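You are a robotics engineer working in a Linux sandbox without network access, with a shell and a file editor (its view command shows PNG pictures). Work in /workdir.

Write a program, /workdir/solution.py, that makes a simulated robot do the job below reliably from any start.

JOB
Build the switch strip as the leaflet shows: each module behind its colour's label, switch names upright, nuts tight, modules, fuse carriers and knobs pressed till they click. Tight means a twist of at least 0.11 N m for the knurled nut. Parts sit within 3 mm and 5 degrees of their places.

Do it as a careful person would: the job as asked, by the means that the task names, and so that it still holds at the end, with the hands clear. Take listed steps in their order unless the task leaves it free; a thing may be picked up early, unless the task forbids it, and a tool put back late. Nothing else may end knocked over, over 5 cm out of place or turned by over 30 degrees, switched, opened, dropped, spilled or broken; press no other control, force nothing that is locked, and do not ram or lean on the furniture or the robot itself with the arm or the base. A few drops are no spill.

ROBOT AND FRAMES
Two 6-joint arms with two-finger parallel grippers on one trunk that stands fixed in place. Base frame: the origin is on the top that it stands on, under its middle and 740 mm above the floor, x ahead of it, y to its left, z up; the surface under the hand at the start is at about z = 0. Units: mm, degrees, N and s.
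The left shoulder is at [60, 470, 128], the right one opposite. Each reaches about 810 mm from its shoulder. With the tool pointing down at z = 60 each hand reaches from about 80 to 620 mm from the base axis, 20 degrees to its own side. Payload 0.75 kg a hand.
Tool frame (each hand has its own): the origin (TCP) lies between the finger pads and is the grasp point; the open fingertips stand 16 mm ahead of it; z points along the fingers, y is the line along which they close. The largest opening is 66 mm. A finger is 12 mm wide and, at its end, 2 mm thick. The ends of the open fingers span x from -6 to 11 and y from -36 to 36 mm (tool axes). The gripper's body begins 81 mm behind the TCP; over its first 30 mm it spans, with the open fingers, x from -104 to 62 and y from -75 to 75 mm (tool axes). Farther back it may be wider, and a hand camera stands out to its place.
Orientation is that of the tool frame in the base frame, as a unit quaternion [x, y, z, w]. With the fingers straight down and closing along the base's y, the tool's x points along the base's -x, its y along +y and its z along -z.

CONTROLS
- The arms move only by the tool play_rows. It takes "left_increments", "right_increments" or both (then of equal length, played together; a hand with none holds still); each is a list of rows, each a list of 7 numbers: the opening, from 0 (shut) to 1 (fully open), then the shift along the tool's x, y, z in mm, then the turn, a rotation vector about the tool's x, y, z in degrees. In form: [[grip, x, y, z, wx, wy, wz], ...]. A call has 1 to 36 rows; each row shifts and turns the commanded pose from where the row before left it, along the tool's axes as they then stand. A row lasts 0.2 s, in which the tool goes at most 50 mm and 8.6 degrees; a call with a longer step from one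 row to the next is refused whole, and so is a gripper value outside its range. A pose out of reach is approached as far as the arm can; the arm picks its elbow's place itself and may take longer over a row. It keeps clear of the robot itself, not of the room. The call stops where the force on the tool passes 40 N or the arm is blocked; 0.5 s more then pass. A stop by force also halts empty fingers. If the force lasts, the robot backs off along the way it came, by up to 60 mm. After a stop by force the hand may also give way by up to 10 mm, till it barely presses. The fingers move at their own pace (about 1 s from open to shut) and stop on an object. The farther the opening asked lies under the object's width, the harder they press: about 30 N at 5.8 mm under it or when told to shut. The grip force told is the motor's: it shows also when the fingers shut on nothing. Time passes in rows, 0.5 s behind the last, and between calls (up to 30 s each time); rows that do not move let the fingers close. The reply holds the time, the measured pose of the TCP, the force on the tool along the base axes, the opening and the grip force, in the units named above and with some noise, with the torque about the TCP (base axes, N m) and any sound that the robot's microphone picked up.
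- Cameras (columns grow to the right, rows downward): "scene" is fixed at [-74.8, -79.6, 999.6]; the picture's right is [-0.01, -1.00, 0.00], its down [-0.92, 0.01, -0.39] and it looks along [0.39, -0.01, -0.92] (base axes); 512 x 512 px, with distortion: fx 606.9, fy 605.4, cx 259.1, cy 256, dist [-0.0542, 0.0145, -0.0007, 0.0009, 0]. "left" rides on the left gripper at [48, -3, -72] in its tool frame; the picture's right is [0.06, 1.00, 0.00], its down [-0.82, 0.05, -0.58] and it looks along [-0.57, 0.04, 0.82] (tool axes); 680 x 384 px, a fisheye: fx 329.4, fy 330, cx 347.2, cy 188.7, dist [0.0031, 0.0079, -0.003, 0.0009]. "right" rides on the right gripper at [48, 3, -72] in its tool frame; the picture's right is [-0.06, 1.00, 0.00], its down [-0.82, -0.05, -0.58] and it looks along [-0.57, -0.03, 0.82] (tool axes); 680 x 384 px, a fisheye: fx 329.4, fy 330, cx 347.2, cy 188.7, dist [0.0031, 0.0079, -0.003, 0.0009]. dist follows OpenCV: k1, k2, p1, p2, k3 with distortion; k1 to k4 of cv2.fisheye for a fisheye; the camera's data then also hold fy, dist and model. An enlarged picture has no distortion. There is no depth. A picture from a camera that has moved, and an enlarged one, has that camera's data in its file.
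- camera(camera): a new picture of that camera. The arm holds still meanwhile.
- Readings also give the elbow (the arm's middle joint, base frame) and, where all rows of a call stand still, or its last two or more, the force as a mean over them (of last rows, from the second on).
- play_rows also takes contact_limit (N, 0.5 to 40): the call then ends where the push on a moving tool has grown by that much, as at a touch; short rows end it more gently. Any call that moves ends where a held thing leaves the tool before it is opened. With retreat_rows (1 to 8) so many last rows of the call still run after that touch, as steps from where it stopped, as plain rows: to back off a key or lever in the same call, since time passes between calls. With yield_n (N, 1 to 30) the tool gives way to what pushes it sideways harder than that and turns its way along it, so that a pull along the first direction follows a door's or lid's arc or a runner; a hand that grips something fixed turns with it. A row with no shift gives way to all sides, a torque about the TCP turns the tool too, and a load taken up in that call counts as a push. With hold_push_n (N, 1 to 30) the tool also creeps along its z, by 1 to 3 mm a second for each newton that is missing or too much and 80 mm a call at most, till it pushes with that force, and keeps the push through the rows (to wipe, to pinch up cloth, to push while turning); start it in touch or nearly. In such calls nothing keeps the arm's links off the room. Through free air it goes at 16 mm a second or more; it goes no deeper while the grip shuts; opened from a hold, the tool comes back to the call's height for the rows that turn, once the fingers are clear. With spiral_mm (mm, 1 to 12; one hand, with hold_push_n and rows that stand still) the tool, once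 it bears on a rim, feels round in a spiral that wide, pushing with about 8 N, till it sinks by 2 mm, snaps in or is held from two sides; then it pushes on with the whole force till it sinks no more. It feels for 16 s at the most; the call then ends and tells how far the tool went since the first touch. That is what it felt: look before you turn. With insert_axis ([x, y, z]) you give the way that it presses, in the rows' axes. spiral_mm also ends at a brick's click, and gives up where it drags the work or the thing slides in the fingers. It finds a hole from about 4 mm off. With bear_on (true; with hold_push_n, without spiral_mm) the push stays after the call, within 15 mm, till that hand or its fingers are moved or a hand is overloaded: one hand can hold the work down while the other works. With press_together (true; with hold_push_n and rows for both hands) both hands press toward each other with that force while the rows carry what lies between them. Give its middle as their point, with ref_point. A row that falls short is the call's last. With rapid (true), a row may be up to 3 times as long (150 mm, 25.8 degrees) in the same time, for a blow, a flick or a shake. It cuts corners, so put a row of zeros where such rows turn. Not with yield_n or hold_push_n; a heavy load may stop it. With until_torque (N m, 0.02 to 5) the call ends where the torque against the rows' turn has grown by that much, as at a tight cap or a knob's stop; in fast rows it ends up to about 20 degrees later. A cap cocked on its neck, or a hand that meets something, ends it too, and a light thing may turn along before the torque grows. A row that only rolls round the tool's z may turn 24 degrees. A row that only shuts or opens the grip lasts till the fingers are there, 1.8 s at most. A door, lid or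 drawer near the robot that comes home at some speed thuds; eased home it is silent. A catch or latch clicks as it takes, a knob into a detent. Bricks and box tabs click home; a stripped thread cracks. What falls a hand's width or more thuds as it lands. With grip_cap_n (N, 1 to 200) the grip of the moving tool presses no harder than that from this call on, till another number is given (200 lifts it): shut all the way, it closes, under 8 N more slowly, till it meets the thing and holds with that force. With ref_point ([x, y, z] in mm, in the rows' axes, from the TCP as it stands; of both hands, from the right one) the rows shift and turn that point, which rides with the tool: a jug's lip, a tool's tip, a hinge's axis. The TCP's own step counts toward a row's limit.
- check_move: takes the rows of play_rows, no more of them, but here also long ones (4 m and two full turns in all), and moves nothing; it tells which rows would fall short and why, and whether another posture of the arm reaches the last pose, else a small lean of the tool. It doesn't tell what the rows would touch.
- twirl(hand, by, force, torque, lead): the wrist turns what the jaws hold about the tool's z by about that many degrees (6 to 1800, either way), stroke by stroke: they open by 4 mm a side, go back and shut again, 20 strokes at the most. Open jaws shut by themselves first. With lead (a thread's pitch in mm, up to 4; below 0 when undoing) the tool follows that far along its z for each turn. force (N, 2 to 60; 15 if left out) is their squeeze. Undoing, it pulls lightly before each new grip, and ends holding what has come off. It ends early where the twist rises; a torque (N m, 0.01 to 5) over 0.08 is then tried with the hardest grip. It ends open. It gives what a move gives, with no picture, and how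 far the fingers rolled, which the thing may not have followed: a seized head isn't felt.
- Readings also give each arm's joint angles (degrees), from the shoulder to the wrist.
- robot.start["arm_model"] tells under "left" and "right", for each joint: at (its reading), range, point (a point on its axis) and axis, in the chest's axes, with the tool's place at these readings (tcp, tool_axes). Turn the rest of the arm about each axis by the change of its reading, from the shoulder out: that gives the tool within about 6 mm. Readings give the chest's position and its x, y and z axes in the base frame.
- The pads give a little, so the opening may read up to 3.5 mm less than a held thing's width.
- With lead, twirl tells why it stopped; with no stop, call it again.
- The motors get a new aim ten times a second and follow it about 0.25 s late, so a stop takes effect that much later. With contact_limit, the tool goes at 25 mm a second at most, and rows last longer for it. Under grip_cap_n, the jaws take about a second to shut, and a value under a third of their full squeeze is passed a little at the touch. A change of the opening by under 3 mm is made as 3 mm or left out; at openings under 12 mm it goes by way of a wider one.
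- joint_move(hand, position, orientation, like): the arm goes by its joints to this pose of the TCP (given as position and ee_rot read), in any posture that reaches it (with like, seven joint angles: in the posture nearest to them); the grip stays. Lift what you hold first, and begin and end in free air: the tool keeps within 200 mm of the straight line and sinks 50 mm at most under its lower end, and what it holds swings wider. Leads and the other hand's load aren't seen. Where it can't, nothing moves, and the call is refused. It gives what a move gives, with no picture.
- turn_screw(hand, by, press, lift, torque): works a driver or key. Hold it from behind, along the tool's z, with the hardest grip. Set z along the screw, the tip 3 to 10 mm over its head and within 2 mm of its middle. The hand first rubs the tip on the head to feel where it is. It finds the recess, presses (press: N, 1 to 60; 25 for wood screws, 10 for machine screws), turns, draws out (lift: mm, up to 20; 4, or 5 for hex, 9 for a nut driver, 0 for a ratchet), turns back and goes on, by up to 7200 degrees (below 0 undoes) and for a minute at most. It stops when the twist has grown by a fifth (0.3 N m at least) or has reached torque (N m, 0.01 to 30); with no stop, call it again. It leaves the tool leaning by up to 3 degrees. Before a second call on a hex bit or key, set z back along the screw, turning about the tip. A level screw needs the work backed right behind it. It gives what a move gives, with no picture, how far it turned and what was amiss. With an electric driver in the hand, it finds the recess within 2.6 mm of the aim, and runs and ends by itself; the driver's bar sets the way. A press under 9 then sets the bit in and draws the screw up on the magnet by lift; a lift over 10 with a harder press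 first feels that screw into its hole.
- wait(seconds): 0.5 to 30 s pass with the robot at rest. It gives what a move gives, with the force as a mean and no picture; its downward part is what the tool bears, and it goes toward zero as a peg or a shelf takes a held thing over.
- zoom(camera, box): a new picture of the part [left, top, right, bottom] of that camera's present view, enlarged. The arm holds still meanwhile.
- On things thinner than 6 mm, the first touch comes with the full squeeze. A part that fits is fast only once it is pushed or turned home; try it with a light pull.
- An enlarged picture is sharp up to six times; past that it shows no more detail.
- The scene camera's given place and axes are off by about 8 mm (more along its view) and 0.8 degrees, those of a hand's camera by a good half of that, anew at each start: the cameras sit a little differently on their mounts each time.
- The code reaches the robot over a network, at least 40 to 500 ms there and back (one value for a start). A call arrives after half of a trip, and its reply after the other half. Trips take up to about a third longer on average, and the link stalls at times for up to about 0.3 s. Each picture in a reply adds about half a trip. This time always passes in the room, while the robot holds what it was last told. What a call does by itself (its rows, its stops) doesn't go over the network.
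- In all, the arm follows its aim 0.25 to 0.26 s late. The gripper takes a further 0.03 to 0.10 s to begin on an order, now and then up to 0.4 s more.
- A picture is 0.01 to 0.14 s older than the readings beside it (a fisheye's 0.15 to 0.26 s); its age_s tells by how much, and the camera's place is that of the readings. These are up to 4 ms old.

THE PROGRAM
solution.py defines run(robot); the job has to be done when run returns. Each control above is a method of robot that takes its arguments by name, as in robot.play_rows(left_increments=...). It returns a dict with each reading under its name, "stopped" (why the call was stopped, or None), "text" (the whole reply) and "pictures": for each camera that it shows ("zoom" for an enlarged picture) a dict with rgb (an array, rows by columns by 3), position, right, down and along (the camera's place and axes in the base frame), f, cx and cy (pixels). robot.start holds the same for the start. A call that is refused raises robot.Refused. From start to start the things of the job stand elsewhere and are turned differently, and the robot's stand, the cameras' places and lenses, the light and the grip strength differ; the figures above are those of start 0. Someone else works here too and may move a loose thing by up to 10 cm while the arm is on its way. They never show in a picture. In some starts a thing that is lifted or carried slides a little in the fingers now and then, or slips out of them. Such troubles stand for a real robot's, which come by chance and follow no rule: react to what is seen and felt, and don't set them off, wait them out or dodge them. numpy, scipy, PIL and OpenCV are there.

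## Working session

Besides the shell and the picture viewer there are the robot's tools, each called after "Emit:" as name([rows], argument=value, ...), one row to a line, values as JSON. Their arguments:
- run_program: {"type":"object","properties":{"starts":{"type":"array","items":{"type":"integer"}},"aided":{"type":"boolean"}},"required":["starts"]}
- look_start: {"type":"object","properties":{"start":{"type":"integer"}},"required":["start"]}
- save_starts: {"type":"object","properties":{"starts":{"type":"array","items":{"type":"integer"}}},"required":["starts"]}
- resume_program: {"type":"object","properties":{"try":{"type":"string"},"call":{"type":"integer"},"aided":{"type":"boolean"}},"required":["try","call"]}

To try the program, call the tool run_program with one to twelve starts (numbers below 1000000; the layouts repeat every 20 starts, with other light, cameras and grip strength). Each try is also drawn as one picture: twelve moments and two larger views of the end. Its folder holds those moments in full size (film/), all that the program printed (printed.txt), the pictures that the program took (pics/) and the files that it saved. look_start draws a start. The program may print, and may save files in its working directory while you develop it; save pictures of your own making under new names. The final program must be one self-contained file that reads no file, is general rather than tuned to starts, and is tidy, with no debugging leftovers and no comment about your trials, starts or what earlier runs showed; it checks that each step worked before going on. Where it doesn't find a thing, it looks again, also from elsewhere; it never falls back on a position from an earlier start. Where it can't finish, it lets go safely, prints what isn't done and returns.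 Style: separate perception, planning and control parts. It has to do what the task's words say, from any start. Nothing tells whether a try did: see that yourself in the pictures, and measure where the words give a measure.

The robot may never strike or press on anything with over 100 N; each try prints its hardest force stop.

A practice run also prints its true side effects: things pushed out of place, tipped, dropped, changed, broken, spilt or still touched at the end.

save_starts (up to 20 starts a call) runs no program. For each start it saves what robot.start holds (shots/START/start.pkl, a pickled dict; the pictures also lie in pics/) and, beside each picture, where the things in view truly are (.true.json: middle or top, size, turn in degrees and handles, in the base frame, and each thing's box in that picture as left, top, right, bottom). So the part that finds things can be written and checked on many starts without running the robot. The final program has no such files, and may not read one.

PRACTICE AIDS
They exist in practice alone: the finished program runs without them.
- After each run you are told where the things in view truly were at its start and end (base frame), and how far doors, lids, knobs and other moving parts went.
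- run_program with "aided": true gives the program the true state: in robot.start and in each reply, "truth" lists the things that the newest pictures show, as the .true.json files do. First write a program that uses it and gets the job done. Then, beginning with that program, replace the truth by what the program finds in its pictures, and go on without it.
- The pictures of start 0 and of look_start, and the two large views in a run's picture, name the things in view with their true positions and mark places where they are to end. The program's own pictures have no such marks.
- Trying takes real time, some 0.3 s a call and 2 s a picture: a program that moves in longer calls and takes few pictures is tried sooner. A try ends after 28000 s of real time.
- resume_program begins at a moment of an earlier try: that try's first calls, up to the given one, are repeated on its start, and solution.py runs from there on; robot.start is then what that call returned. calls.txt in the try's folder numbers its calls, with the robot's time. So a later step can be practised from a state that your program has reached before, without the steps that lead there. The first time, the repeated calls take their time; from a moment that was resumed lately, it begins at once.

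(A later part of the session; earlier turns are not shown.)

```bash
cd /workdir && cat src/d_arm.py src/e_plan.py
```

```text
# ======================================================================================================
# The arm's model
# ======================================================================================================

JOINTS = [0, 1, 3, 4, 5, 6]


class Kinematics:
    """Waist, shoulder, elbow and a three-axis wrist. Angles count about +z or +y of the upright arm."""

    def __init__(self, model, chest):
        points = np.array(model["point"])[JOINTS]
        axes = np.array(model["axis"])[JOINTS]
        side = np.sign(axes[0, 2])
        self.signs = np.array([side, 1, 1, side, 1, side])
        self.limits = np.sort(np.array(model["range"])[JOINTS] * self.signs[:, None], axis=1) * DEG
        self.shoulder = points[1] + np.round(chest)
        angles = self.angles(model["at"])
        upper = (points[2] - points[1]) @ turn(Z * angles[0]) @ turn(Y * angles[1])
        self.upper = upper * (1, 0, 1)
        self.forearm = norm(points[4] - points[2])
        self.hand = norm(np.array(model["tcp"]) - points[4])

    def angles(self, reading):
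        return np.array(reading)[JOINTS] * self.signs * DEG

    def chain(self, angles):
        """Tool pose, and a point on each joint's axis with that axis. Takes a stack of postures too."""
        angles = np.asarray(angles)
        rotation = np.eye(3)
        point = np.broadcast_to(self.shoulder, angles.shape[:-1] + (3,))
        links = (0 * Z, self.upper, 0 * Z, self.forearm * Z, 0 * Z, self.hand * Z)
        points, axes = [], []
        for joint, (axis, link) in enumerate(zip((Z, Y, Y, Z, Y, Z), links)):
            rotation = rotation @ turn(angles[..., joint, None] * axis)
            points.append(point)
            axes.append(rotation @ axis)
            point = point + rotation @ link
        return pose(rotation, point), np.stack(points, -2), np.stack(axes, -2)

    def forward(self, angles):
        return self.chain(angles)[0]

    def backward(self, tool):
        """The elbow-up posture for a tool pose, or a stack of them; NaN where it is out of reach."""
        x, y, z = np.moveaxis(tool[..., :3, 3] - self.hand * tool[..., :3, 2] - self.shoulder, -1, 0)
        radius, upper = np.hypot(x, y), norm(self.upper)
        span, crook = np.hypot(radius, z), np.arctan2(self.upper[0], self.upper[2])
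        cosine = (span ** 2 - upper ** 2 - self.forearm ** 2) / (2 * upper * self.forearm)
        bend = np.arccos(np.clip(cosine, -1, 1))
        lean = np.arctan2(radius, z) - np.arctan2(self.forearm * np.sin(bend), upper + self.forearm * np.cos(bend))
        waist = np.arctan2(y, x)
        forearm = turn(np.multiply.outer(waist, Z)) @ turn(np.multiply.outer(lean + bend, Y))
        wrist = np.swapaxes(forearm, -1, -2) @ tool[..., :3, :3]
        angles = np.stack([waist, lean - crook, bend + crook,
                           np.arctan2(wrist[..., 1, 2], wrist[..., 0, 2]),
                           np.arccos(np.clip(wrist[..., 2, 2], -1, 1)),
                           np.arctan2(wrist[..., 2, 1], -wrist[..., 2, 0])], -1)
        return np.where(cosine[..., None] < 1, angles, np.nan)


class ArmModel:
    """Where an arm and its camera truly are for given motor angles."""

    # Prior spread of the unknowns: zero error of each joint, shift and turn of the arm's foot and of the camera.
    SPREAD = np.r_[np.array([1.2, 0.5, 0.5, 3, 3, 3]) * DEG, 3, 3, 2, np.array([0.4, 0.4, 0.01]) * DEG,
                   4, 4, 7, np.full(3, 0.35 * DEG)]

    def __init__(self, kinematics, stated_mount):
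        self.kinematics = kinematics
        self.stated_mount = stated_mount
        self.errors = np.zeros(len(self.SPREAD))

    @property
    def mount(self):
        """Pose of the camera in the tool frame."""
        return nudge(self.stated_mount, self.errors[12:])

    @property
    def foot(self):
        """Carries poses of the arm as it is read to where they truly are."""
        shoulder = shift(*self.kinematics.shoulder)
        return nudge(shoulder, self.errors[6:12]) @ inverse(shoulder)

    def tool(self, motors):
        return self.foot @ self.kinematics.forward(motors + self.errors[:6])

    def motors(self, tool):
        """Motor angles that put the tool at a pose, or at each of a stack; NaN where none do."""
        return self.kinematics.backward(inverse(self.foot) @ tool) - self.errors[:6]


class Calibration:
    """Least-squares estimate of both arms' errors and the frame's place from sightings of the frame."""

    PLACE_SPREAD = np.r_[100, 100, 0.01, 0.001 * DEG, 0.001 * DEG, 20 * DEG]
    ARM_NOISE = np.r_[0.2, 0.2, 0.2, np.full(3, 0.06 * DEG)]

    def __init__(self, models):
        self.models = list(models)
        self.level_guess = None
        self.place_error = np.zeros(6)
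        self.sightings = []

    @property
    def frame(self):
        return nudge(self.level_guess, self.place_error)

    def add_frame(self, model, motors, match):
        """match: the frame as fitted in a picture taken at these motor angles."""
        if self.level_guess is None:
            seen = model.tool(motors) @ model.mount @ match.seen
            self.level_guess = pose(about(Z, heading(seen)), (*seen[:2, 3], 0))
        carry = self._carry(inverse(match.seen))
        covariance = np.linalg.inv(match.information) + carry @ np.diag(self.ARM_NOISE ** 2) @ carry.T
        self.sightings.append((model, motors, match.seen, np.linalg.inv(covariance)))
        self._solve()

    @staticmethod
    def _carry(frame):
        """Turns a small motion given in the axes of frame into one in the axes that frame is given in."""
        rotation, position = frame[:3, :3], frame[:3, 3]
        return np.block([[rotation, np.cross(position, rotation.T).T], [np.zeros((3, 3)), rotation]])

    def _solve(self):
        size = len(ArmModel.SPREAD)
        prior = np.diag(np.concatenate([ArmModel.SPREAD] * len(self.models) + [self.PLACE_SPREAD]) ** -2.0)
        for _ in range(3):
            values = np.concatenate([model.errors for model in self.models] + [self.place_error])
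            normal, gradient = prior.copy(), -prior @ values
            for model, slopes, error, weight in self._equations():
                jacobian = np.zeros((6, len(values)))
                first = self.models.index(model) * size
                jacobian[:, first:first + size] = slopes
                jacobian[:, -6:] = -np.eye(6)
                weight = weight / max(1.0, np.sqrt(error @ weight @ error) / 5)
                normal += jacobian.T @ weight @ jacobian
                gradient += jacobian.T @ weight @ error
            values += np.linalg.solve(normal, gradient)
            for k, model in enumerate(self.models):
                model.errors = values[k * size:(k + 1) * size]
            self.place_error = values[-6:]

    def _equations(self):
        for model, motors, seen, weight in self.sightings:
            tool, points, axes = model.kinematics.chain(motors + model.errors[:6])
            back = inverse(tool @ model.mount @ seen)
            slopes = np.c_[self._carry(back) @ np.c_[np.cross(points, axes), axes].T,
                           self._carry(back @ shift(*model.kinematics.shoulder)), self._carry(inverse(seen))]
            yield model, slopes, offset(model.foot @ inverse(back), self.frame), weight


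# ======================================================================================================
# Planning
# ======================================================================================================

FULL_OPENING = 66.0
PLAY = 9.0          # how much wider than a part the fingers open to pass it
STAGING_COST = 3.0
SWERVE = np.array([15, 8, 12, 20, 12, 40]) * DEG


def hand_body():
    """Points on the gripper's body, its two cameras and the wrist, in the tool frame."""
    rail, camera = block(70, 154, -125, -81, x=-5), block(38, 50, -120, -66, x=47)
    back_camera = np.r_[block(0.1, 46, -125, -94, x=-104), block(0.1, 46, -150, -81, x=-40)]
    return np.vstack([skin(part, 15) for part in (rail, camera, back_camera, rings((45, -230), (45, -125), sides=8))])


HAND_BODY = hand_body()
FINGER = np.vstack([skin(piece.corners, spacing) for piece, spacing in zip(finger(1, 0), (4, 12))])


def finger_points(opening):
    spread = FINGER + Y * opening / 2
    return np.vstack([spread, spread * (1, -1, 1)])


class Terrain:
    """The height of all that a hand must keep clear of, mapped once with a tight and once with a roomy margin."""

    CORNER, SIZE = np.array([-250, -850]), (1150, 1700)

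    def __init__(self, world, without=None):
        if world.leaflet is None:
            bodies = [block(2000, 2000, 0, 70), *self.tent(pose(about(Z, -90), (420, 0, 0)), 800)]
            bodies += [solid.corners for solid in World.ROBOT]
        else:
            bodies = self.tent(world.leaflet, 216) + [solid.corners for solid in world.fixtures()]
            readings = [thing.readings[0] for thing in world.things if thing is not without]
            bodies += [apply(one.pose, solid.corners) for one in readings for solid in one.kind.shape.solids]
        bodies.sort(key=lambda corners: corners[:, 2].max())
        self.tight, self.roomy = self._draw(bodies, 1), self._draw(bodies, 8)
        # Someone may have moved a part to anywhere, so a long way passes over the whole table as over a part.
        self.cruise = np.maximum(self.roomy, 40)

    @staticmethod
    def tent(place, half_width):
        """The standing leaflet as a stack of slabs."""
        return [apply(place, block(2 * half_width, 242 - 0.86 * z, z, z + 10, y=115 + 0.057 * z))
                for z in range(0, 270, 10)]

    def _draw(self, bodies, margin):
        heights = np.zeros(self.SIZE, np.float32)
        for corners in bodies:
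            outline = cv2.convexHull((corners[:, 1::-1] - self.CORNER[::-1]).round().astype(np.int32))
            cv2.fillConvexPoly(heights, outline, float(corners[:, 2].max()))
            cv2.polylines(heights, [outline], True, float(corners[:, 2].max()), 2 * margin)
        return heights

    def under(self, heights, points):
        cells = np.clip((points[..., :2] - self.CORNER + 0.5).astype(int), 0, np.array(self.SIZE) - 1)
        return heights[cells[..., 0], cells[..., 1]]

    def clearance(self, heights, frames, points):
        """For each of a stack of frames, the least height above the map of points that ride with it."""
        least = [np.zeros(0)]
        for first in range(0, len(frames), 500):
            placed = apply(frames[first:first + 500].astype(np.float32), points.astype(np.float32))
            least.append((placed[..., 2] - self.under(heights, placed)).min(1))
        return np.concatenate(least)

    def headroom(self, tools, load=None, cruising=False):
        """Clearance of a travelling hand, whatever its opening, with its load."""
        points = [HAND_BODY, finger_points(FULL_OPENING)[::3], finger_points(20)[::3]] + ([load.points] if load else [])
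        return self.clearance(self.cruise if cruising else self.roomy, tools, np.vstack(points))


@dataclass(eq=False)
class Grasp:
    tool: np.ndarray    # the tool's pose in the part's frame
    width: float
    fits: bool          # whether the part can go into its seat when it is held like this

    def holds(self, opening):
        return -4.5 < opening - self.width < 2.5


@dataclass(eq=False)
class Load:
    """A part in a hand."""
    kind: Kind
    grasp: Grasp
    held: np.ndarray    # the part's pose in the tool frame
    reading: Reading    # how it was found on the table

    @property
    def points(self):
        return apply(self.held, self.kind.skin)


@dataclass(eq=False)
class Move:
    """Take a part from its source with an arm and a grasp, and bring it to a target: its seat, or the table."""
    arm: "Arm"
    grasp: Grasp
    source: np.ndarray
    target: np.ndarray
    is_final: bool
    cost: float


def grasps_of(kind):
    """Pinches across the part's length or width, at every pitch about the closing line."""
    grasps = []
    for yaw, pitch in itertools.product((0, 90, 180, 270), np.arange(-180, 180, 7.5)):
        lengthwise, height = yaw % 180 == 0, kind.collar if pitch == 0 else kind.waist
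        width = kind.size[1] if lengthwise else kind.size[0]
        if kind is FASCIA and not lengthwise:
            # Through two windows, round the bars on either side of the middle one.
            width, height = 37.4, 8
            if abs(pitch) > 25:
                continue
        # A nut is held on the wrist's axis, to be turned about it.
        pinch = shift(z=PINCH[2, 3]) if kind is NUT and pitch == 0 else PINCH
        tool = pose(about(Z, yaw) @ about(Y, pitch) @ DOWN, Z * height) @ inverse(pinch)
        grasps.append(Grasp(tool, width, pitch == 0 and (lengthwise or kind.is_round)))
    return grasps


def alike(kind, place, named=False):
    """The poses that cannot be told from a part's pose; a name on it, if that counts, leaves just one."""
    yaws = np.arange(0, 360, 15) if kind.is_round else (0,) if named else (0, 180)
    return place @ pose(about(Z, yaws))


def strain(motors):
    """How close postures come to a joint's end, a stretched elbow or a straight wrist; inf if too close."""
    low, high = np.array([-160, -75, 27, -165, 20, -165]), np.array([160, 66, 165, 165, 113, 165])
    room = np.minimum(motors / DEG - low, high - motors / DEG)
    cost = (np.maximum(1 - room / (20, 10, 35, 20, 15, 20), 0) ** 2) @ (1.5, 1.5, 8, 1.5, 1.5, 1.5)
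    return np.where((room > 0).all(-1), cost, np.inf)


def hold_costs(arm, terrain, grasps, places):
    """How awkward it is for an arm to hold a part, for each grasp (rows) at each place (columns)."""
    costs = np.full((len(grasps), len(places)), np.inf)
    tools = places[None] @ np.array([grasp.tool for grasp in grasps])[:, None]
    rows, columns = np.nonzero((tools[..., 2, 2] < -0.48) & (np.abs(tools[..., 2, 1]) < 0.2))
    if len(rows) == 0:
        return costs
    tools = tools[rows, columns]
    cost = strain(arm.model.motors(tools)) + 1.5 * (1 + tools[:, 2, 2])
    cost += 0.5 * strain(arm.model.motors(shift(z=45) @ tools))
    alive = np.isfinite(cost)
    room = terrain.clearance(terrain.roomy, tools[alive], HAND_BODY)
    cost[alive] += np.where(room > 7, np.maximum(1 - room / 25, 0), np.inf)
    alive = np.isfinite(cost)
    room = terrain.clearance(terrain.roomy, shift(z=70) @ tools[alive], finger_points(FULL_OPENING)[::5])
    cost[alive] += np.where(room > 10, 0, np.inf)
    widths = np.array([grasp.width for grasp in grasps])[rows]
    for width in set(widths):
        chosen = np.isfinite(cost) & (widths == width)
        points = finger_points(width + PLAY)
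        cost[chosen] += np.where(terrain.clearance(terrain.tight, tools[chosen], points) > 0.4, 0, np.inf)
        cost[chosen] += terrain.clearance(terrain.roomy, tools[chosen], points) < 0.4
    costs[rows, columns] = cost
    return costs


def staging_places(terrain, kind, source):
    """Free places on the table where a part can be put down: upright, or lying as it does."""
    rests = [np.eye(3)] + ([] if upright(source) else [source[:3, :3] if source[2, 2] > -0.9 else about(Y, 90)])
    near = source[:2, 3] + np.array(list(itertools.product(range(-50, 51, 25), repeat=2)))
    spots = np.vstack([near, list(itertools.product(range(90, 500, 45), range(-450, 451, 45)))])
    spots = pose(position=np.c_[spots, np.zeros(len(spots))])
    yaws = heading(source) + np.array([-10, -5, 0, 5, 10]) if kind is FASCIA else np.arange(0, 360, 30)
    rests = pose(about(Z, yaws))[:, None] @ np.array([kind.resting(rest) for rest in rests])
    places = (spots[:, None] @ rests.reshape(-1, 4, 4)).reshape(-1, 4, 4)
    shadow = (kind.skin - kind.size * Z / 2) * (1 + 10 / kind.size.max()) + kind.size * Z / 2
    return places[~terrain.under(terrain.roomy, apply(places, shadow)).any(1)]


def plan_move(arms, terrain, kind, source, seat, shunned=()):
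    """The first move on the cheapest way to a seat; further moves stand the part up, turn it or pass it on."""
    grasps = grasps_of(kind)
    sources = alike(kind, source, named=True)[:6]
    goals = alike(kind, seat, named=kind in (SWITCH, CARRIER))

    def table(holds, places):
        """Costs of the chosen holds (arms by grasps) at places."""
        costs = np.full(holds.shape + (len(places),), np.inf)
        for arm, chosen, rows in zip(arms, holds, costs):
            if chosen.any():
                rows[chosen] = hold_costs(arm, terrain, list(itertools.compress(grasps, chosen)), places)
        return costs

    def cheapest(ends, targets, is_final):
        totals = first + ends.min(2)
        side, index = np.unravel_index(totals.argmin(), totals.shape)
        return Move(arms[side], grasps[index], sources[taking[side, index].argmin()],
                    targets[ends[side, index].argmin()], is_final, totals.min())

    every = np.ones((len(arms), len(grasps)), bool)
    taking = table(every, sources)
    first = taking.min(2) + [[2.0 * sum(move.arm is arm and np.allclose(move.grasp.tool, grasp.tool, atol=0.2)
                                        for move in shunned) for grasp in grasps] for arm in arms]
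    ends = table(every & [grasp.fits for grasp in grasps], goals)
    best = cheapest(ends, goals, True)
    places = staging_places(terrain, kind, source)
    detour = STAGING_COST + 0.002 * norm(places[:, :3, 3] - source[:3, 3])
    for depth in (1, 2, 3):
        if best.cost < STAGING_COST * depth + 1.5 or len(places) == 0:
            break
        onward = ends.min(2)
        resting = (table(np.isfinite(onward), places) + onward[..., None]).min((0, 1)) + detour
        useful = places[np.isfinite(resting)]
        if len(useful) == 0:
            break
        ends = table(np.isfinite(first), useful) + resting[np.isfinite(resting)]
        best = min(best, cheapest(ends, useful, False), key=lambda move: move.cost)
        if best.cost > STAGING_COST * (depth + 1) + 1.5:
            ends = table(every, useful) + resting[np.isfinite(resting)]
    return best if np.isfinite(best.cost) else None


def plan_put_back(arm, terrain):
    """A free place on the table for the part in a hand, to lie as it lay before."""
    load = arm.load
    places = staging_places(terrain, load.kind, load.reading.pose)
    costs = hold_costs(arm, terrain, [load.grasp], places)[0] + 0.004 * norm(places[:, :3, 3] - load.reading.middle)
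    return places[costs.argmin()] if np.isfinite(costs).any() else load.reading.pose


def plan_strokes(arms, terrain, place):
    """The arm that turns a nut best, the tool's pose where a stroke begins, and the last joint's angle at its end."""
    tool = place @ next(grasp.tool for grasp in grasps_of(NUT) if grasp.fits)
    arm = min(arms, key=lambda one: np.nan_to_num(strain(one.model.motors(tool) * (1, 1, 1, 1, 1, 0))))
    postures = np.tile(arm.model.motors(tool), (31, 1))
    postures[:, 5] = np.linspace(-150, 150, 31) * DEG
    free = terrain.clearance(terrain.roomy, arm.model.tool(postures), HAND_BODY) > 10
    stroke = max(np.split(postures, np.flatnonzero(~free)), key=len)[1:]
    return arm, arm.model.tool(stroke[0]), stroke[-1, 5]


def plan_look(arm, terrain, aim, distance, yaw=None, lean=(18, 0), yaw_scale=30):
    """Cost and posture for looking at a point from a distance, along a line that the fingers leave free.

    The tool is turned about as far as yaw and lean (about its y and x) say; a lean of 18 looks straight down.
    """
    yaws = np.arange(-180, 180, 15) if yaw is None else yaw + np.arange(-60, 61, 15)
    options = np.array(list(itertools.product(yaws, range(-30, 31, 10), range(-30, 31, 10), (0, -25, 35))), float)
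    rotations = (about(Z, options[:, 0]) @ DOWN @ about(Y, lean[0] + options[:, 1]) @ about(X, lean[1] + options[:, 2]))
    mount = arm.model.mount
    rays = rotations @ mount[:3, :3] @ (0, -0.31, 0.95)
    tools = pose(rotations, aim - rays * (distance + options[:, 3:]) - rotations @ mount[:3, 3])
    postures = arm.model.motors(tools)
    options[:, 0] = 0 if yaw is None else options[:, 0] - yaw
    costs = strain(postures) + norm(options / (yaw_scale, 8, 8, 40)) + 0.15 * np.abs(postures - arm.motors).sum(1)
    costs[np.isnan(costs) | (rays[:, 2] > -0.7)] = np.inf
    alive = np.isfinite(costs)
    costs[alive] += np.where(terrain.headroom(tools[alive]) > 22, 0, np.inf)
    return costs.min(), postures[costs.argmin()]


def plan_rise(arm, terrain, tool):
    """The pose straight above a tool pose from which the hand is free to travel."""
    tools = pose(position=np.arange(15, 130, 5)[:, None] * Z) @ tool
    reachable = arm.model.motors(tools)[:, 2] > 24 * DEG
    merit = np.minimum(terrain.headroom(tools, arm.load), 18)
    return tools[np.where(reachable, merit, -np.inf).argmax()]


def plan_route(arm, terrain, goal):
    """Postures to pass on the way to a goal, or None. The arm is raised at the shoulder as far as it has to be,
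    and tucked in or swerved aside if that is not enough."""
    def room(*postures, cruising=False):
        path = np.vstack([np.linspace(a, b, int(np.abs(b - a).max() / (1.5 * DEG)) + 2)
                          for a, b in zip(postures, postures[1:])])
        return terrain.headroom(arm.model.tool(path), arm.load, cruising).min()

    def raised(end):
        """Postures above one end of the way, as far up as the hand gets freely, with their effort."""
        least = min(room(end, end) - 3, 8)
        postures = [(lift, end - np.eye(6)[1] * lift * DEG) for lift in (0, 5, 7.5, 10, 17, 28)]
        return [(lift, high) for lift, high in postures if high[1] > -95 * DEG and room(end, high) >= least]

    start = arm.motors
    if np.abs(goal - start).max() < 12 * DEG and room(start, goal) > min(min(room(start, start), room(goal, goal)) - 2, 15):
        return [goal]
    tucked = [np.r_[posture[0], np.array([-15, 95, 0, 90, 0]) * DEG] for posture in (start, goal)]
    highs = list(itertools.product(raised(start), raised(goal)))
    options = [(first + last + extra, [high, *middle, higher]) for (first, high), (last, higher) in highs
               for extra, middle in ((0, []), (30, tucked[:1]), (30, tucked[1:]), (50, tucked))]
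    chance = np.random.default_rng(0)
    for (first, high), (last, higher) in highs * (150 // len(highs)):
        via = high + (higher - high) * chance.choice((0, 0.5, 1)) + chance.normal(size=6) * SWERVE
        if min(first, last) > 0 and np.isfinite(strain(via)):
            options.append((200, [high, via, higher]))
    best = (-np.inf, None)
    for effort, postures in sorted(options, key=lambda option: option[0]):
        if best[0] > (28 if effort < 200 else 12):
            break
        best = max(best, (room(*postures, cruising=True), postures), key=lambda option: option[0])
    return best[1] + [goal] if best[0] > 5 else None
```

```bash
cd /workdir && sed -n 1,290p src/f_control.py
```

```text
# ======================================================================================================
# Control
# ======================================================================================================

class Interrupted(Exception):
    """A step did not go as planned; the job looks again and retries."""


class Arm:
    """One arm with its gripper and camera.

    A joint only moves once its command leads it by the width of its friction, so the arm keeps track of
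    that lead and reverses it ahead of each change of direction.
    """

    STIFFNESS = np.array([1600, 2300, 2300]) / DEG     # of waist, shoulder and elbow, in N mm a radian

    def __init__(self, robot, side):
        self.robot, self.side, self.sign = robot, side, 1 if side == "left" else -1
        start = robot.start
        self.kinematics = Kinematics(start["arm_model"][side], start["chest position"])
        self.lead = np.zeros(6)
        self.grip = FULL_OPENING
        self.white = np.ones(3)
        self.sounds = ""
        self.load = None
        self._read(start)
        self.lens = start["pictures"][side]
        self.model = ArmModel(self.kinematics, inverse(self.kinematics.forward(self.motors)) @ camera_pose(self.lens))

    @property
    def tool(self):
        return self.model.tool(self.motors)

    @property
    def camera(self):
        return self.tool @ self.model.mount

    def _read(self, reply):
        side = self.side
        self.reply = reply
        self.opening = reply[f"{side}_opening"]
        self.force = np.array(not reply.get("stopped") and reply.get(f"{side}_mean force") or reply[f"{side}_ft_force"])
        self.twist = reply[f"{side}_ft_torque"][2]
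        self.sounds += str(reply.get("heard") or "")
        coarse = self.kinematics.angles(reply[f"{side}_joint angles"])
        tool, points, axes = self.kinematics.chain(coarse)
        # Joint angles come rounded to a millimetre's worth; the position's reading is ten times finer.
        slopes = np.cross(axes, tool[:3, 3] - points).T
        miss = np.array(reply[f"{side}_position"]) - tool[:3, 3]
        self.motors = coarse + slopes.T @ np.linalg.solve(slopes @ slopes.T + 1e4 * np.eye(3), miss)
        # The force is reckoned from the motors' torque, so it tells how far each command leads its joint.
        torques = np.cross(axes[:3], points[4] - points[:3]) @ self.force
        self.felt_lead = -(torques - (0, norm(points[4, :2] - points[1, :2]), 120)) / self.STIFFNESS

    def friction(self, posture):
        """Half the width of each joint's dead band; the shoulder's grows with its load."""
        points = self.kinematics.chain(posture)[1]
        reach = norm(points[4, :2] - points[1, :2])
        return np.array([0.27, 0.00145 * reach, np.interp(reach, (450, 560), (0.42, 0.25)), 0.1, 0.08, 0.25]) * DEG

    def _call(self, control, **arguments):
        try:
            self._read(getattr(self.robot, control)(**arguments))
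        except self.robot.Refused as refusal:
            raise Interrupted(f"refused: {refusal}") from refusal

    def rows(self, steps, **options):
        """Plays steps (mm and degrees along and about the tool's axes) as they are."""
        rows = [[self.grip / FULL_OPENING, *map(float, step)] for step in steps]
        self._call("play_rows", **{f"{self.side}_increments": rows}, **options)

    def _play(self, commands, **options):
        """Sends commanded postures as rows, the first one counted from the command that stands."""
        for first in range(0, len(commands), 36):
            batch = commands[first:first + 36]
            poses = self.kinematics.forward(np.vstack([self.motors + self.lead, batch]))
            self.rows([offset(a, b) / (1, 1, 1, DEG, DEG, DEG) for a, b in zip(poses, poses[1:])], **options)
            self.lead = batch[-1] - self.motors
            if self.reply["stopped"]:
                self._feel_lead()
                raise Interrupted(self.reply["stopped"])

    def follow(self, postures, rest=2, **options):
        """Moves through postures, one to a row, and rests for some rows at the last."""
        before = anchor = self.motors
        commands, lead, sense = [], self.lead, np.zeros(6)
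        for posture in postures:
            friction = self.friction(posture)
            moving = np.abs(posture - anchor) > 0.02 * DEG
            sense = np.where(moving, np.sign(posture - anchor), sense)
            lead = np.where(moving, sense * friction, lead)
            anchor = np.where(moving, posture, anchor)
            commands.append(posture + lead)
        self._play(np.array(commands + commands[-1:] * rest), **options)
        followed = sense * (self.motors - before) > 0.1 * DEG
        reckoned = np.where(followed, sense * friction, np.clip(self.lead, -friction, friction))
        trust = 1.0 if np.abs(self.motors - before).max() > 10 * DEG else np.array([0.2, 0.7, 0.7])
        self.lead = np.r_[trust * self.felt_lead + (1 - trust) * np.r_[reckoned[0], self.lead[1:3]], reckoned[3:]]

    def posture(self, tool):
        motors = self.model.motors(tool)
        if np.isnan(motors).any():
            raise Interrupted("out of reach")
        return motors

    def swing(self, stops, pace=30.0):
        """Moves all joints evenly from one posture to the next."""
        postures = [self.motors]
        for stop in stops:
            probe = self.kinematics.forward(np.linspace(postures[-1], stop, 13))
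            steps = np.array([offset(a, b) for a, b in zip(probe, probe[1:])])
            count = 12 * max(norm(steps[:, :3]).max() / pace, norm(steps[:, 3:]).max() / (6.5 * DEG))
            if count > 0.01:
                postures += [*np.linspace(postures[-1], stop, int(count) + 2)[1:], stop]
        self.follow(postures, rest=1)

    def line(self, *tools, pace=12.0, **options):
        """Moves the tool straight from pose to pose, by at most pace mm a row."""
        path = [self.tool]
        for tool in tools:
            step = offset(path[-1], tool)
            path += [*between(path[-1], tool, int(max(norm(step[:3]) / pace, norm(step[3:]) / (6 * DEG))) + 1)]
        postures = self.model.motors(np.array(path))[1:-1]
        self.follow([*postures[~np.isnan(postures).any(1)], self.posture(path[-1])], **options)

    def settle(self, tool, point, within, level, angle, tries=10):
        """Corrects by the readings until a point that rides with the tool is where a pose close by puts it."""
        for attempt in range(tries):
            miss = offset(self.tool @ shift(*point), tool @ shift(*point)) / (1 + attempt / tries)
            way = tool[:3, :3] @ miss[:3]
            if norm(miss[3:]) > angle * DEG:
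                self.line(tool)
            elif norm(way[:2]) > within or abs(way[2]) > level:
                frame, points, axes = self.kinematics.chain(self.motors + self.model.errors[:6])
                slopes = np.cross(axes[:3], apply(frame, point) - points[:3]).T
                step = np.linalg.solve(slopes, way)
                self.follow([self.motors + np.r_[np.where(np.abs(step) * norm(slopes.T) > 0.3, step, 0), 0, 0, 0]])
            else:
                return
        if norm(way) > 3:
            raise Interrupted("the hand does not come to its place")

        self.grip = float(np.clip(opening, 0, FULL_OPENING))
        self.rows(np.zeros((1, 6)))

    def _feel_lead(self):
        self.lead = np.r_[self.felt_lead, 0, 0, 0]

    def bear_down(self, force):
        """Loads shoulder and elbow so that the fingers press straight down on what they touch."""
        tool, points, axes = self.kinematics.chain(self.motors)
        torques = np.cross(axes[:3], tool[:3, 3] - points[:3]) @ -Z * force
        lead = np.r_[torques / self.STIFFNESS, 0, 0, 0] + self.friction(self.motors) * (0, 1, 1, 0, 0, 0) * (force > 0)
        count = int(np.abs(lead - self.lead).max() / (0.6 * DEG)) + 1
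        self._play(self.motors + np.vstack([np.linspace(self.lead, lead, count + 1)[1:], lead, lead]))

    def feel_in(self, width):
        """Bears lightly along the fingers and feels round in a spiral until what they hold sinks into its hole."""
        self.rows(np.zeros((2, 6)), hold_push_n=3, spiral_mm=width)
        self._feel_lead()

    def roll(self, angle, pace, **options):
        """Turns the last joint to an angle, by at most pace degrees a row. Tells why it stopped short, if it did."""
        way = (angle - self.motors[5]) / DEG
        count = min(int(abs(way) / pace) + 1, 36)
        self.rows(np.tile((0, 0, 0, 0, 0, np.clip(way / count, -pace, pace)), (count, 1)), **options)
        self._feel_lead()
        return self.reply["stopped"] or ""

    def view(self, box, blockers=()):
        """An enlarged picture of a part of the camera's field."""
        picture = self.robot.zoom(camera=self.side, box=[int(round(edge)) for edge in box])["pictures"]["zoom"]
        fingers = [piece.placed(self.tool) for side in (-1, 1) for piece in finger(side, self.opening, 1.0)]
        return View(picture, self.camera, fingers + list(blockers), self.white)

    def view_of(self, point, half_width, blockers=()):
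        """An enlarged picture of what lies within half_width of a point."""
        lens, seen = self.lens, apply(inverse(self.camera), point)
        corners = (seen[:2] + half_width * np.array([[-1, -1], [1, -1], [-1, 1], [1, 1]])) / seen[2]
        radius = norm(corners)
        angle = np.arctan(radius)
        bent = angle * (1 + sum(k * angle ** (2 * n + 2) for n, k in enumerate(lens["dist"])))
        pixels = corners * (bent / radius)[:, None] * (lens["f"], lens["fy"]) + (lens["cx"], lens["cy"])
        size = np.array(lens["rgb"].shape[1::-1])
        return self.view(np.r_[np.clip(pixels.min(0), 0, size - 60), np.clip(pixels.max(0), 60, size)], blockers)


class Traffic:
    """Moves one arm at a time through free air, with the other one parked at its side."""

    def __init__(self, robot, world):
        self.world = world
        self.arms = [Arm(robot, side) for side in ("right", "left")]
        self.out = set(self.arms)

    def _go(self, arm, posture):
        route = plan_route(arm, Terrain(self.world), posture)
        if route is None:
            raise Interrupted("no free way")
        arm.swing(route, 22 if arm.load else 30)

    def park(self, arm):
        if arm in self.out:
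            arm.grip = FULL_OPENING
            self._go(arm, np.array([arm.sign * 3, -22, 108, 0, 94, 0]) * DEG)
            self.out.discard(arm)

    def travel(self, arm, posture):
        for other in self.out - {arm}:
            self.park(other)
        self.out.add(arm)
        self._go(arm, posture)

    def look(self, aim, distance, arms=None, **wish):
        """Brings the camera that does it best over a point, and gives its arm."""
        terrain, options = Terrain(self.world), []
        for arm in arms or self.arms:
            cost, posture = plan_look(arm, terrain, aim, distance, **wish)
            options.append((cost + 0.5 * (arm not in self.out), arm, posture))
        cost, arm, posture = min(options, key=lambda option: option[0])
        if not np.isfinite(cost):
            raise Interrupted("no place to look from")
        arm.grip = FULL_OPENING
        self.travel(arm, posture)
        return arm


class Lookout:
    """Takes the pictures from which the arms are calibrated and the world is known."""

    WIDE = (110, 0, 580, 300)

    def __init__(self, world, traffic):
        self.world, self.traffic = world, traffic
        self.calibration = Calibration([arm.model for arm in traffic.arms])
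        self.label_views = []

    def _sight_frame(self, arm, reach):
        """Adds a sighting of the frame, if it is found within reach (None: anywhere) of where it should be."""
        view = arm.view(self.WIDE)
        if reach is None:
            ranges = np.arange(200, 470, 4), np.arange(-320, 220, 4), np.arange(-108, -71, 3)
        else:
            frame, steps = self.calibration.frame, np.arange(-reach, reach + 1, 4)
            ranges = frame[0, 3] + steps, frame[1, 3] + steps, heading(frame) + np.arange(-6, 7, 3)
        match = find_long_part([view], FRAME, *ranges, (20, 20, 20, 5, 5, 5), 12 if reach != 20 else 5)[1]
        if match.support < 0.72 or match.count < 100:
            return False
        self.calibration.add_frame(arm.model, arm.motors, match)
        self.world.strip = self.calibration.frame
        arm.white = white_of(view, view.camera @ match.seen)
        return True

    def calibrate(self, arm):
        """Looks at the frame from all sides, which tells the errors of the arm's joints and camera."""
        for x, y in ((290, -80), (290, 40), (330, -200), (230, -80)):
            if self.world.strip is None:
                self.traffic.travel(arm, arm.posture(pose(DOWN, (x, y, 270))))
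                self._sight_frame(arm, None)
        if self.world.strip is None:
            raise Interrupted("the strip's frame is not in sight")
        side, count = arm.sign, 0
        for yaw, lean, along, distance in ((-45, (0, 0), 60, 250), (0, (0, 0), 70, 200), (-90, (0, 0), 60, 190),
                                           (-170, (10, 20), 80, 220), (70, (0, 0), 110, 190), (-60, (-25, 0), 60, 220),
                                           (-120, (0, 0), 90, 230), (30, (10, -15), 70, 230), (-20, (15, 10), 30, 240)):
            if count < 6:
                with contextlib.suppress(Interrupted):
                    self.traffic.look(apply(self.world.strip, (-side * along, 0, FRAME_TOP)), distance, [arm],
                                      yaw=side * yaw, lean=(lean[0], side * lean[1]))
                    count += self._sight_frame(arm, 20 if count else 48)
        if count < 4:
            raise Interrupted(f"the {arm.side} arm cannot be calibrated")
        self.traffic.look(apply(self.world.strip, (-side * 70, -28, 20)), 220, [arm], yaw=0, lean=(-25, 0))
        self.label_views.append(arm.view(self.WIDE))

    def survey(self, arm):
        """Pictures of the arm's half of the table."""
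        views = []
        for x in (428, 308, 188, 68):
            self.traffic.travel(arm, arm.posture(pose(DOWN, (x, 160 if arm.sign > 0 else -310, 260))))
            views.append(arm.view(self.WIDE))
        return views

    def open_up(self):
        """Calibrates the arms, reads the labels and finds the things on the table. Gives the leaflet's steps."""
        world, views = self.world, []
        for arm in self.traffic.arms:
            self.calibrate(arm)
```

```bash
cd /workdir && sed -n 290,580p src/f_control.py
```

```text
            self.calibrate(arm)
            views.append(self.survey(arm))
        steps = leaflet_steps(read_labels(self.label_views, world.strip))
        world.seats = [seat for step in steps for seat in step]
        far, views = [view for side in views for view in side[:2]], [view for side in views for view in side]
        for view in views:
            view.block(world.blockers())
        view, match = find_long_part(far, LEAFLET, np.arange(420, 640, 4), np.arange(-400, 200, 6),
                                     np.arange(-114, -65, 2), (20, 20, 0.5, 2, 0.2, 5))
        note('leaflet', match.support, match.count)
        if match.support < 0.5:
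            raise Interrupted("the leaflet is not in sight")
        place = view.camera @ match.seen
        world.leaflet = pose(about(Z, heading(place)), place[:3, 3] * (1, 1, 0))
        self._find_fascia(far, np.arange(330, 540, 4), np.arange(-450, 250, 4), np.arange(-114, -65, 3))
        for view in views:
            view.block(world.blockers())
            world.absorb(find_things(view))
        return steps

    def _find_fascia(self, views, xs, ys, headings):
        view, match = find_long_part(views, FASCIA.shape, xs, ys, headings, (20, 20, 0.5, 0.2, 0.2, 5))
        note('fascia', match.support, match.count)
        if match.support < 0.65 or match.count < 120:
            return None
        thing = Thing([Reading(FASCIA, view.camera @ match.seen, match.support, {"brass": match.merit})])
        self.world.things.append(thing)
        return thing

    def _fascia_near(self, place, reach):
        arm = self.traffic.look(place[:3, 3], 300, yaw=heading(place) + 90)
        steps = np.arange(-reach, reach + 1, 4)
        return self._find_fascia([arm.view(self.WIDE, self.world.blockers(fascia=False))], place[0, 3] + steps,
                                 place[1, 3] + steps, heading(place) + np.arange(-30, 31, 3))

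    def inspect(self, thing):
        """Looks closely at a thing. It is forgotten if it is not there."""
        world, reading = self.world, thing.readings[0]
        if reading.kind is FASCIA:
            try:
                found = self._fascia_near(reading.pose, 120)
            finally:
                world.things.remove(thing)
        else:
            wish = {}
            if reading.kind is CARRIER and abs(reading.pose[2, 2]) < 0.5:
                # Only its rating tells the top of a lying carrier from the bottom: look at one end.
                axis = np.arctan2(reading.pose[1, 2], reading.pose[0, 2]) / DEG
                wish = dict(yaw=(axis + 90) % 180 - 90, lean=(-15, 0), yaw_scale=20)
            arm = self.traffic.look(thing.middle, 175, **wish)
            view = arm.view_of(thing.middle, 72, world.blockers())
            world.review(view, thing)
            note('inspect', arm.side, view.camera, arm.tool, arm.white, thing.middle, [[(r.kind.name, r.pose, r.support, r.scores) for r in t.readings] for t in world.things if norm(t.middle - thing.middle) < 22])
            found = world.near(thing.middle)
        if found:
            found.checked = True

    def look_into(self, seat):
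        """The pose of the part that is in a seat, or None."""
        place = self.world.strip @ seat.place
        top = apply(place, Z * seat.kind.size[2])
        if seat.kind is FASCIA:
            return find_seated(self.traffic.look(top, 260, yaw=0).view(self.WIDE), seat, place)
        return find_seated(self.traffic.look(top, 160, yaw=0, lean=(-10, 0)).view_of(top, 45), seat, place)

    def search(self, seat, last_seen):
        """Looks over the table, outward from a point, until a thing for a seat turns up."""
        spots = np.array(list(itertools.product(range(70, 520, 140), range(-560, 460, 140), (0,))), float)
        spots = np.vstack([last_seen, spots[norm(spots - last_seen).argsort()]])
        for spot in spots:
            with contextlib.suppress(Interrupted):
                if seat.kind is FASCIA:
                    self._fascia_near(pose(self.world.strip[:3, :3], spot), 120)
                else:
                    arm = self.traffic.look(spot, 270)
                    self.world.review(arm.view_of(spot, 135, self.world.blockers()))
                while (thing := self.world.thing_for(seat)) and not thing.checked:
                    self.inspect(thing)
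                if thing:
                    return


class Fitter:
    """Takes parts, puts them down and fits them to the strip."""

    AHEAD = (130, 0, 560, 330)

    def __init__(self, world, traffic):
        self.world, self.traffic = world, traffic

    def rise(self, arm):
        arm.line(plan_rise(arm, Terrain(self.world), arm.tool), rest=1)

    def hover(self, arm, tool):
        self.traffic.travel(arm, arm.posture(plan_rise(arm, Terrain(self.world), tool)))

    @staticmethod
    def descend(arm, tool, point, within, level, angle):
        """Comes straight down to a pose, slowly at the end, and brings a point on the tool into place."""
        height = arm.tool[2, 3] - tool[2, 3]
        if height > 12:
            arm.line(shift(z=height - 5) @ tool, shift(z=6) @ tool, pace=6)
            if arm.tool[2, 3] > tool[2, 3] + 14:
                raise Interrupted("something is in the way")
        arm.line(tool, pace=2)
        arm.settle(tool, point, within, level, angle)

    def _view_of(self, arm, kind, place, half_width, blockers=()):
        if kind is FASCIA:
            return arm.view(self.AHEAD, blockers)
        return arm.view_of(kind.middle(place), half_width, blockers)

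    def grasp_at(self, arm, grasp, place):
        """Comes down on a part from above and shuts the fingers on it."""
        arm.set_grip(grasp.width + PLAY)
        self.descend(arm, place @ grasp.tool, PINCH[:3, 3], 1.2, 1.3, 1.3)
        arm.set_grip(0)
        say('shut', arm, offset(place @ grasp.tool, arm.tool) / U)
        if not grasp.holds(arm.opening):
            self.let_go(arm, max(grasp.width, arm.opening))
            raise Interrupted("the fingers did not close on it")

    def take(self, move, thing, colour):
        """Finds a thing once more from just above it, grips it and lifts it."""
        arm, grasp, kind = move.arm, move.grasp, thing.readings[0].kind
        arm.grip = FULL_OPENING
        self.hover(arm, move.source @ grasp.tool)
        view = self._view_of(arm, kind, move.source, 48, self.world.screens(arm.camera[:3, 3], thing))
        reading = relocate(view, kind, move.source)
        drift = offset(move.source, reading.pose)
        trace('relocate', view, kind, reading.pose, f'{reading.support:.2f}', drift / U, {c: round(v) for c, v in reading.scores.items()})
        if reading.support < 0.5 or reading.scores[colour] < reading.score - 20:
            raise Interrupted("it is no longer where it was")
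        if norm(drift[:3]) > 2.5 and np.isinf(hold_costs(arm, Terrain(self.world, thing), [grasp], reading.pose[None])):
            raise Interrupted("it has moved")
        self.grasp_at(arm, grasp, reading.pose)
        self.world.things.remove(thing)
        arm.load = Load(kind, grasp, inverse(grasp.tool), reading)
        self.rise(arm)

    def check_hold(self, arm):
        """Sees how a part sits in the fingers; it may have slid."""
        load = arm.load
        view = self._view_of(arm, load.kind, arm.tool @ load.held, 42)
        match = find_held(view, load.kind, arm.tool, load.held)
        trace('held', view, load.kind, view.camera @ match.seen, f'{match.support:.2f}', offset(inverse(load.grasp.tool), arm.model.mount @ match.seen) / U)
        if match.support < 0.3 or not load.grasp.holds(arm.opening):
            raise Interrupted("it does not sit in the fingers as it should")
        load.held = arm.model.mount @ match.seen
        if load.kind is SWITCH and load.grasp.fits and name_side(view, match.seen) < -1:
            raise Interrupted("its name is the other way round")

    @staticmethod
    def let_go(arm, width):
        arm.set_grip(width + PLAY)
        arm.load = None

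    def put_down(self, arm, place, check=True):
        load = arm.load
        self.hover(arm, place @ inverse(load.held))
        if check:
            self.check_hold(arm)
        tool = place @ inverse(load.held)
        try:
            self.descend(arm, shift(z=3) @ tool, load.held[:3, 3], 2.5, 2.5, 1.5)
            for _ in range(4):
                if arm.tool[2, 3] > tool[2, 3] + 0.8:
                    arm.line(shift(z=-1) @ tool, pace=2)
        except Interrupted:
            # A part that has slid in the fingers meets the table early.
            if check or arm.tool[2, 3] > tool[2, 3] + 20:
                raise
        say('down', arm, offset(place, arm.tool @ load.held) / U)
        self.let_go(arm, load.grasp.width)
        self.world.things.append(Thing([Reading(load.kind, place, load.reading.support, load.reading.scores)]))
        self.rise(arm)

    @staticmethod
    def _height(arm, goal):
        """How far the part in a hand is above its goal."""
        return offset(goal, arm.tool @ arm.load.held)[2]

    def enter(self, arm, seat, goal):
        """Lines a part up over its seat and feels it in."""
        for attempt in range(4):
            self.check_hold(arm)
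            tool, foot = goal @ inverse(arm.load.held), arm.load.held[:3, 3]
            self.descend(arm, shift(z=seat.clear + 4) @ tool, foot, 0.7, 2.5, 0.7)
            say('lined', arm, offset(goal, arm.tool @ arm.load.held) / U)
            arm.line(shift(z=seat.entry - 3) @ tool, pace=2)
            say('touch', arm, offset(goal, arm.tool @ arm.load.held) / U)
            for _ in range(2):
                if self._height(arm, goal) > seat.lodged:
                    arm.feel_in(4 + attempt)
                    say('felt', arm, offset(goal, arm.tool @ arm.load.held) / U)
            if not arm.load.grasp.holds(arm.opening):
                raise Interrupted("it has slipped")
            if self._height(arm, goal) <= seat.lodged:
                return
            self.rise(arm)
        raise Interrupted("it does not go in")

    def fit(self, move, seat):
        """Puts the part in a hand into its seat and lets go."""
        arm = move.arm
        self.hover(arm, move.target @ inverse(arm.load.held))
        arm.sounds = ""
        self.enter(arm, seat, move.target)
        arm.line(arm.tool, rest=1)
        seat.height = self._height(arm, move.target)
        self.let_go(arm, move.grasp.width)
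        self.rise(arm)

    def take_out(self, move, seat, place):
        """Grips a part that sits badly in its seat and puts it back on the table."""
        arm, grasp = move.arm, move.grasp
        self.hover(arm, place @ grasp.tool)
        self.grasp_at(arm, grasp, place)
        arm.load = Load(seat.kind, grasp, inverse(grasp.tool), Reading(seat.kind, place, scores={seat.colour: 0}))
        seat.height = None
        self.recover(arm)

    def press_home(self, move, seat):
        """Presses on a part with the fingertips, harder each time. Tells whether it has clicked."""
        arm, kind = move.arm, seat.kind
        touch = shift(z=kind.size[2] - kind.collar) @ move.target @ move.grasp.tool
        self.hover(arm, shift(z=seat.height) @ touch)
        arm.set_grip(kind.fingertips)
        for limit in (31, 34, 37):
            if "snap" in arm.sounds or seat.height < -4:
                break
            self.descend(arm, shift(z=seat.height + 6) @ touch, PINCH[:3, 3], 1.0, 3.0, 1.5)
            with contextlib.suppress(Interrupted):
                arm.line(shift(z=min(seat.height, 5) - 2) @ touch, pace=2)
                say('tips', arm, offset(touch, arm.tool) / U)
                force = 11
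                while "snap" not in arm.sounds and max(force, arm.force[2]) < limit and seat.height > -4:
                    arm.bear_down(force)
                    say(f'bear{force:.0f}', arm, offset(touch, arm.tool) / U)
                    seat.height = arm.tool[2, 3] - touch[2, 3]
                    force += np.clip((limit + 3 - arm.force[2]) / 2.5, 1, 4)
            arm.bear_down(0)
        self.rise(arm)
        return "snap" in arm.sounds

    def tighten(self, seat):
        """Runs a nut down its thread, stroke by stroke, until it resists. Tells whether it withstands a further try."""
        arm, tool, end = plan_strokes(self.traffic.arms, Terrain(self.world), self.world.strip @ seat.place)
        start, trying, idle_twists = arm.posture(tool)[5], False, [0.15]
        self.hover(arm, shift(z=20) @ tool)
        seat.height = min(seat.height, THREAD_LENGTH)
        for _ in range(16):
            # A nut spins best near the wrist's axis, but takes a twist best at the middle of the fingertips.
            hold = shift(z=seat.height + 1.5) @ tool @ shift(x=-2.8 if trying else -0.9)
            arm.set_grip(NUT.size[0] + PLAY)
            self.descend(arm, hold, Z * PINCH[2, 3], 0.8, 1.3, 1.5)
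            arm.set_grip(0)
            say('grip', arm, offset(tool, arm.tool) / U, arm.reply[arm.side + '_ft_torque'])
            if arm.opening < NUT.size[0] - 4:
                raise Interrupted("the fingers did not close on the nut")
            stop = arm.roll(start + 20 * DEG if trying else end, 2.5 if trying else 8.5, until_torque=NUT_TWIST)
            say('stroke', arm, offset(tool, arm.tool)[:3], round((arm.motors[5] - start) / DEG), arm.reply[arm.side + '_ft_torque'], [(t['centre'][2], t['yaw']) for t in arm.reply.get('truth', []) if 'nut' in t['name'] and norm(np.array(t['centre']) - arm.tool[:3, 3]) < 40])
            seat.height = max(seat.height - (arm.motors[5] - start) / (360 * DEG) * THREAD_PITCH, 0)
            resisted = "torque" in stop or arm.twist > np.median(idle_twists) + NUT_TWIST
            if not (stop or resisted):
                idle_twists.append(arm.twist)
            if arm.opening < NUT.size[0] - 4:
                self.rise(arm)
            self.let_go(arm, NUT.size[0])
            if trying and resisted:
                break
            trying = bool(stop) or resisted
            arm.roll(start, 20)
        else:
            resisted = False
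        self.rise(arm)
        return resisted

    def recover(self, arm):
        """Brings a hand back to free air, and to the table whatever it still holds."""
        if arm.grip == 0:
            arm.set_grip(0)
            if arm.opening < 4:
                arm.load = None
            elif arm.load is None:
                self.let_go(arm, arm.opening)
        self.rise(arm)
        if arm.load:
            self.put_down(arm, plan_put_back(arm, Terrain(self.world)), check=False)
```

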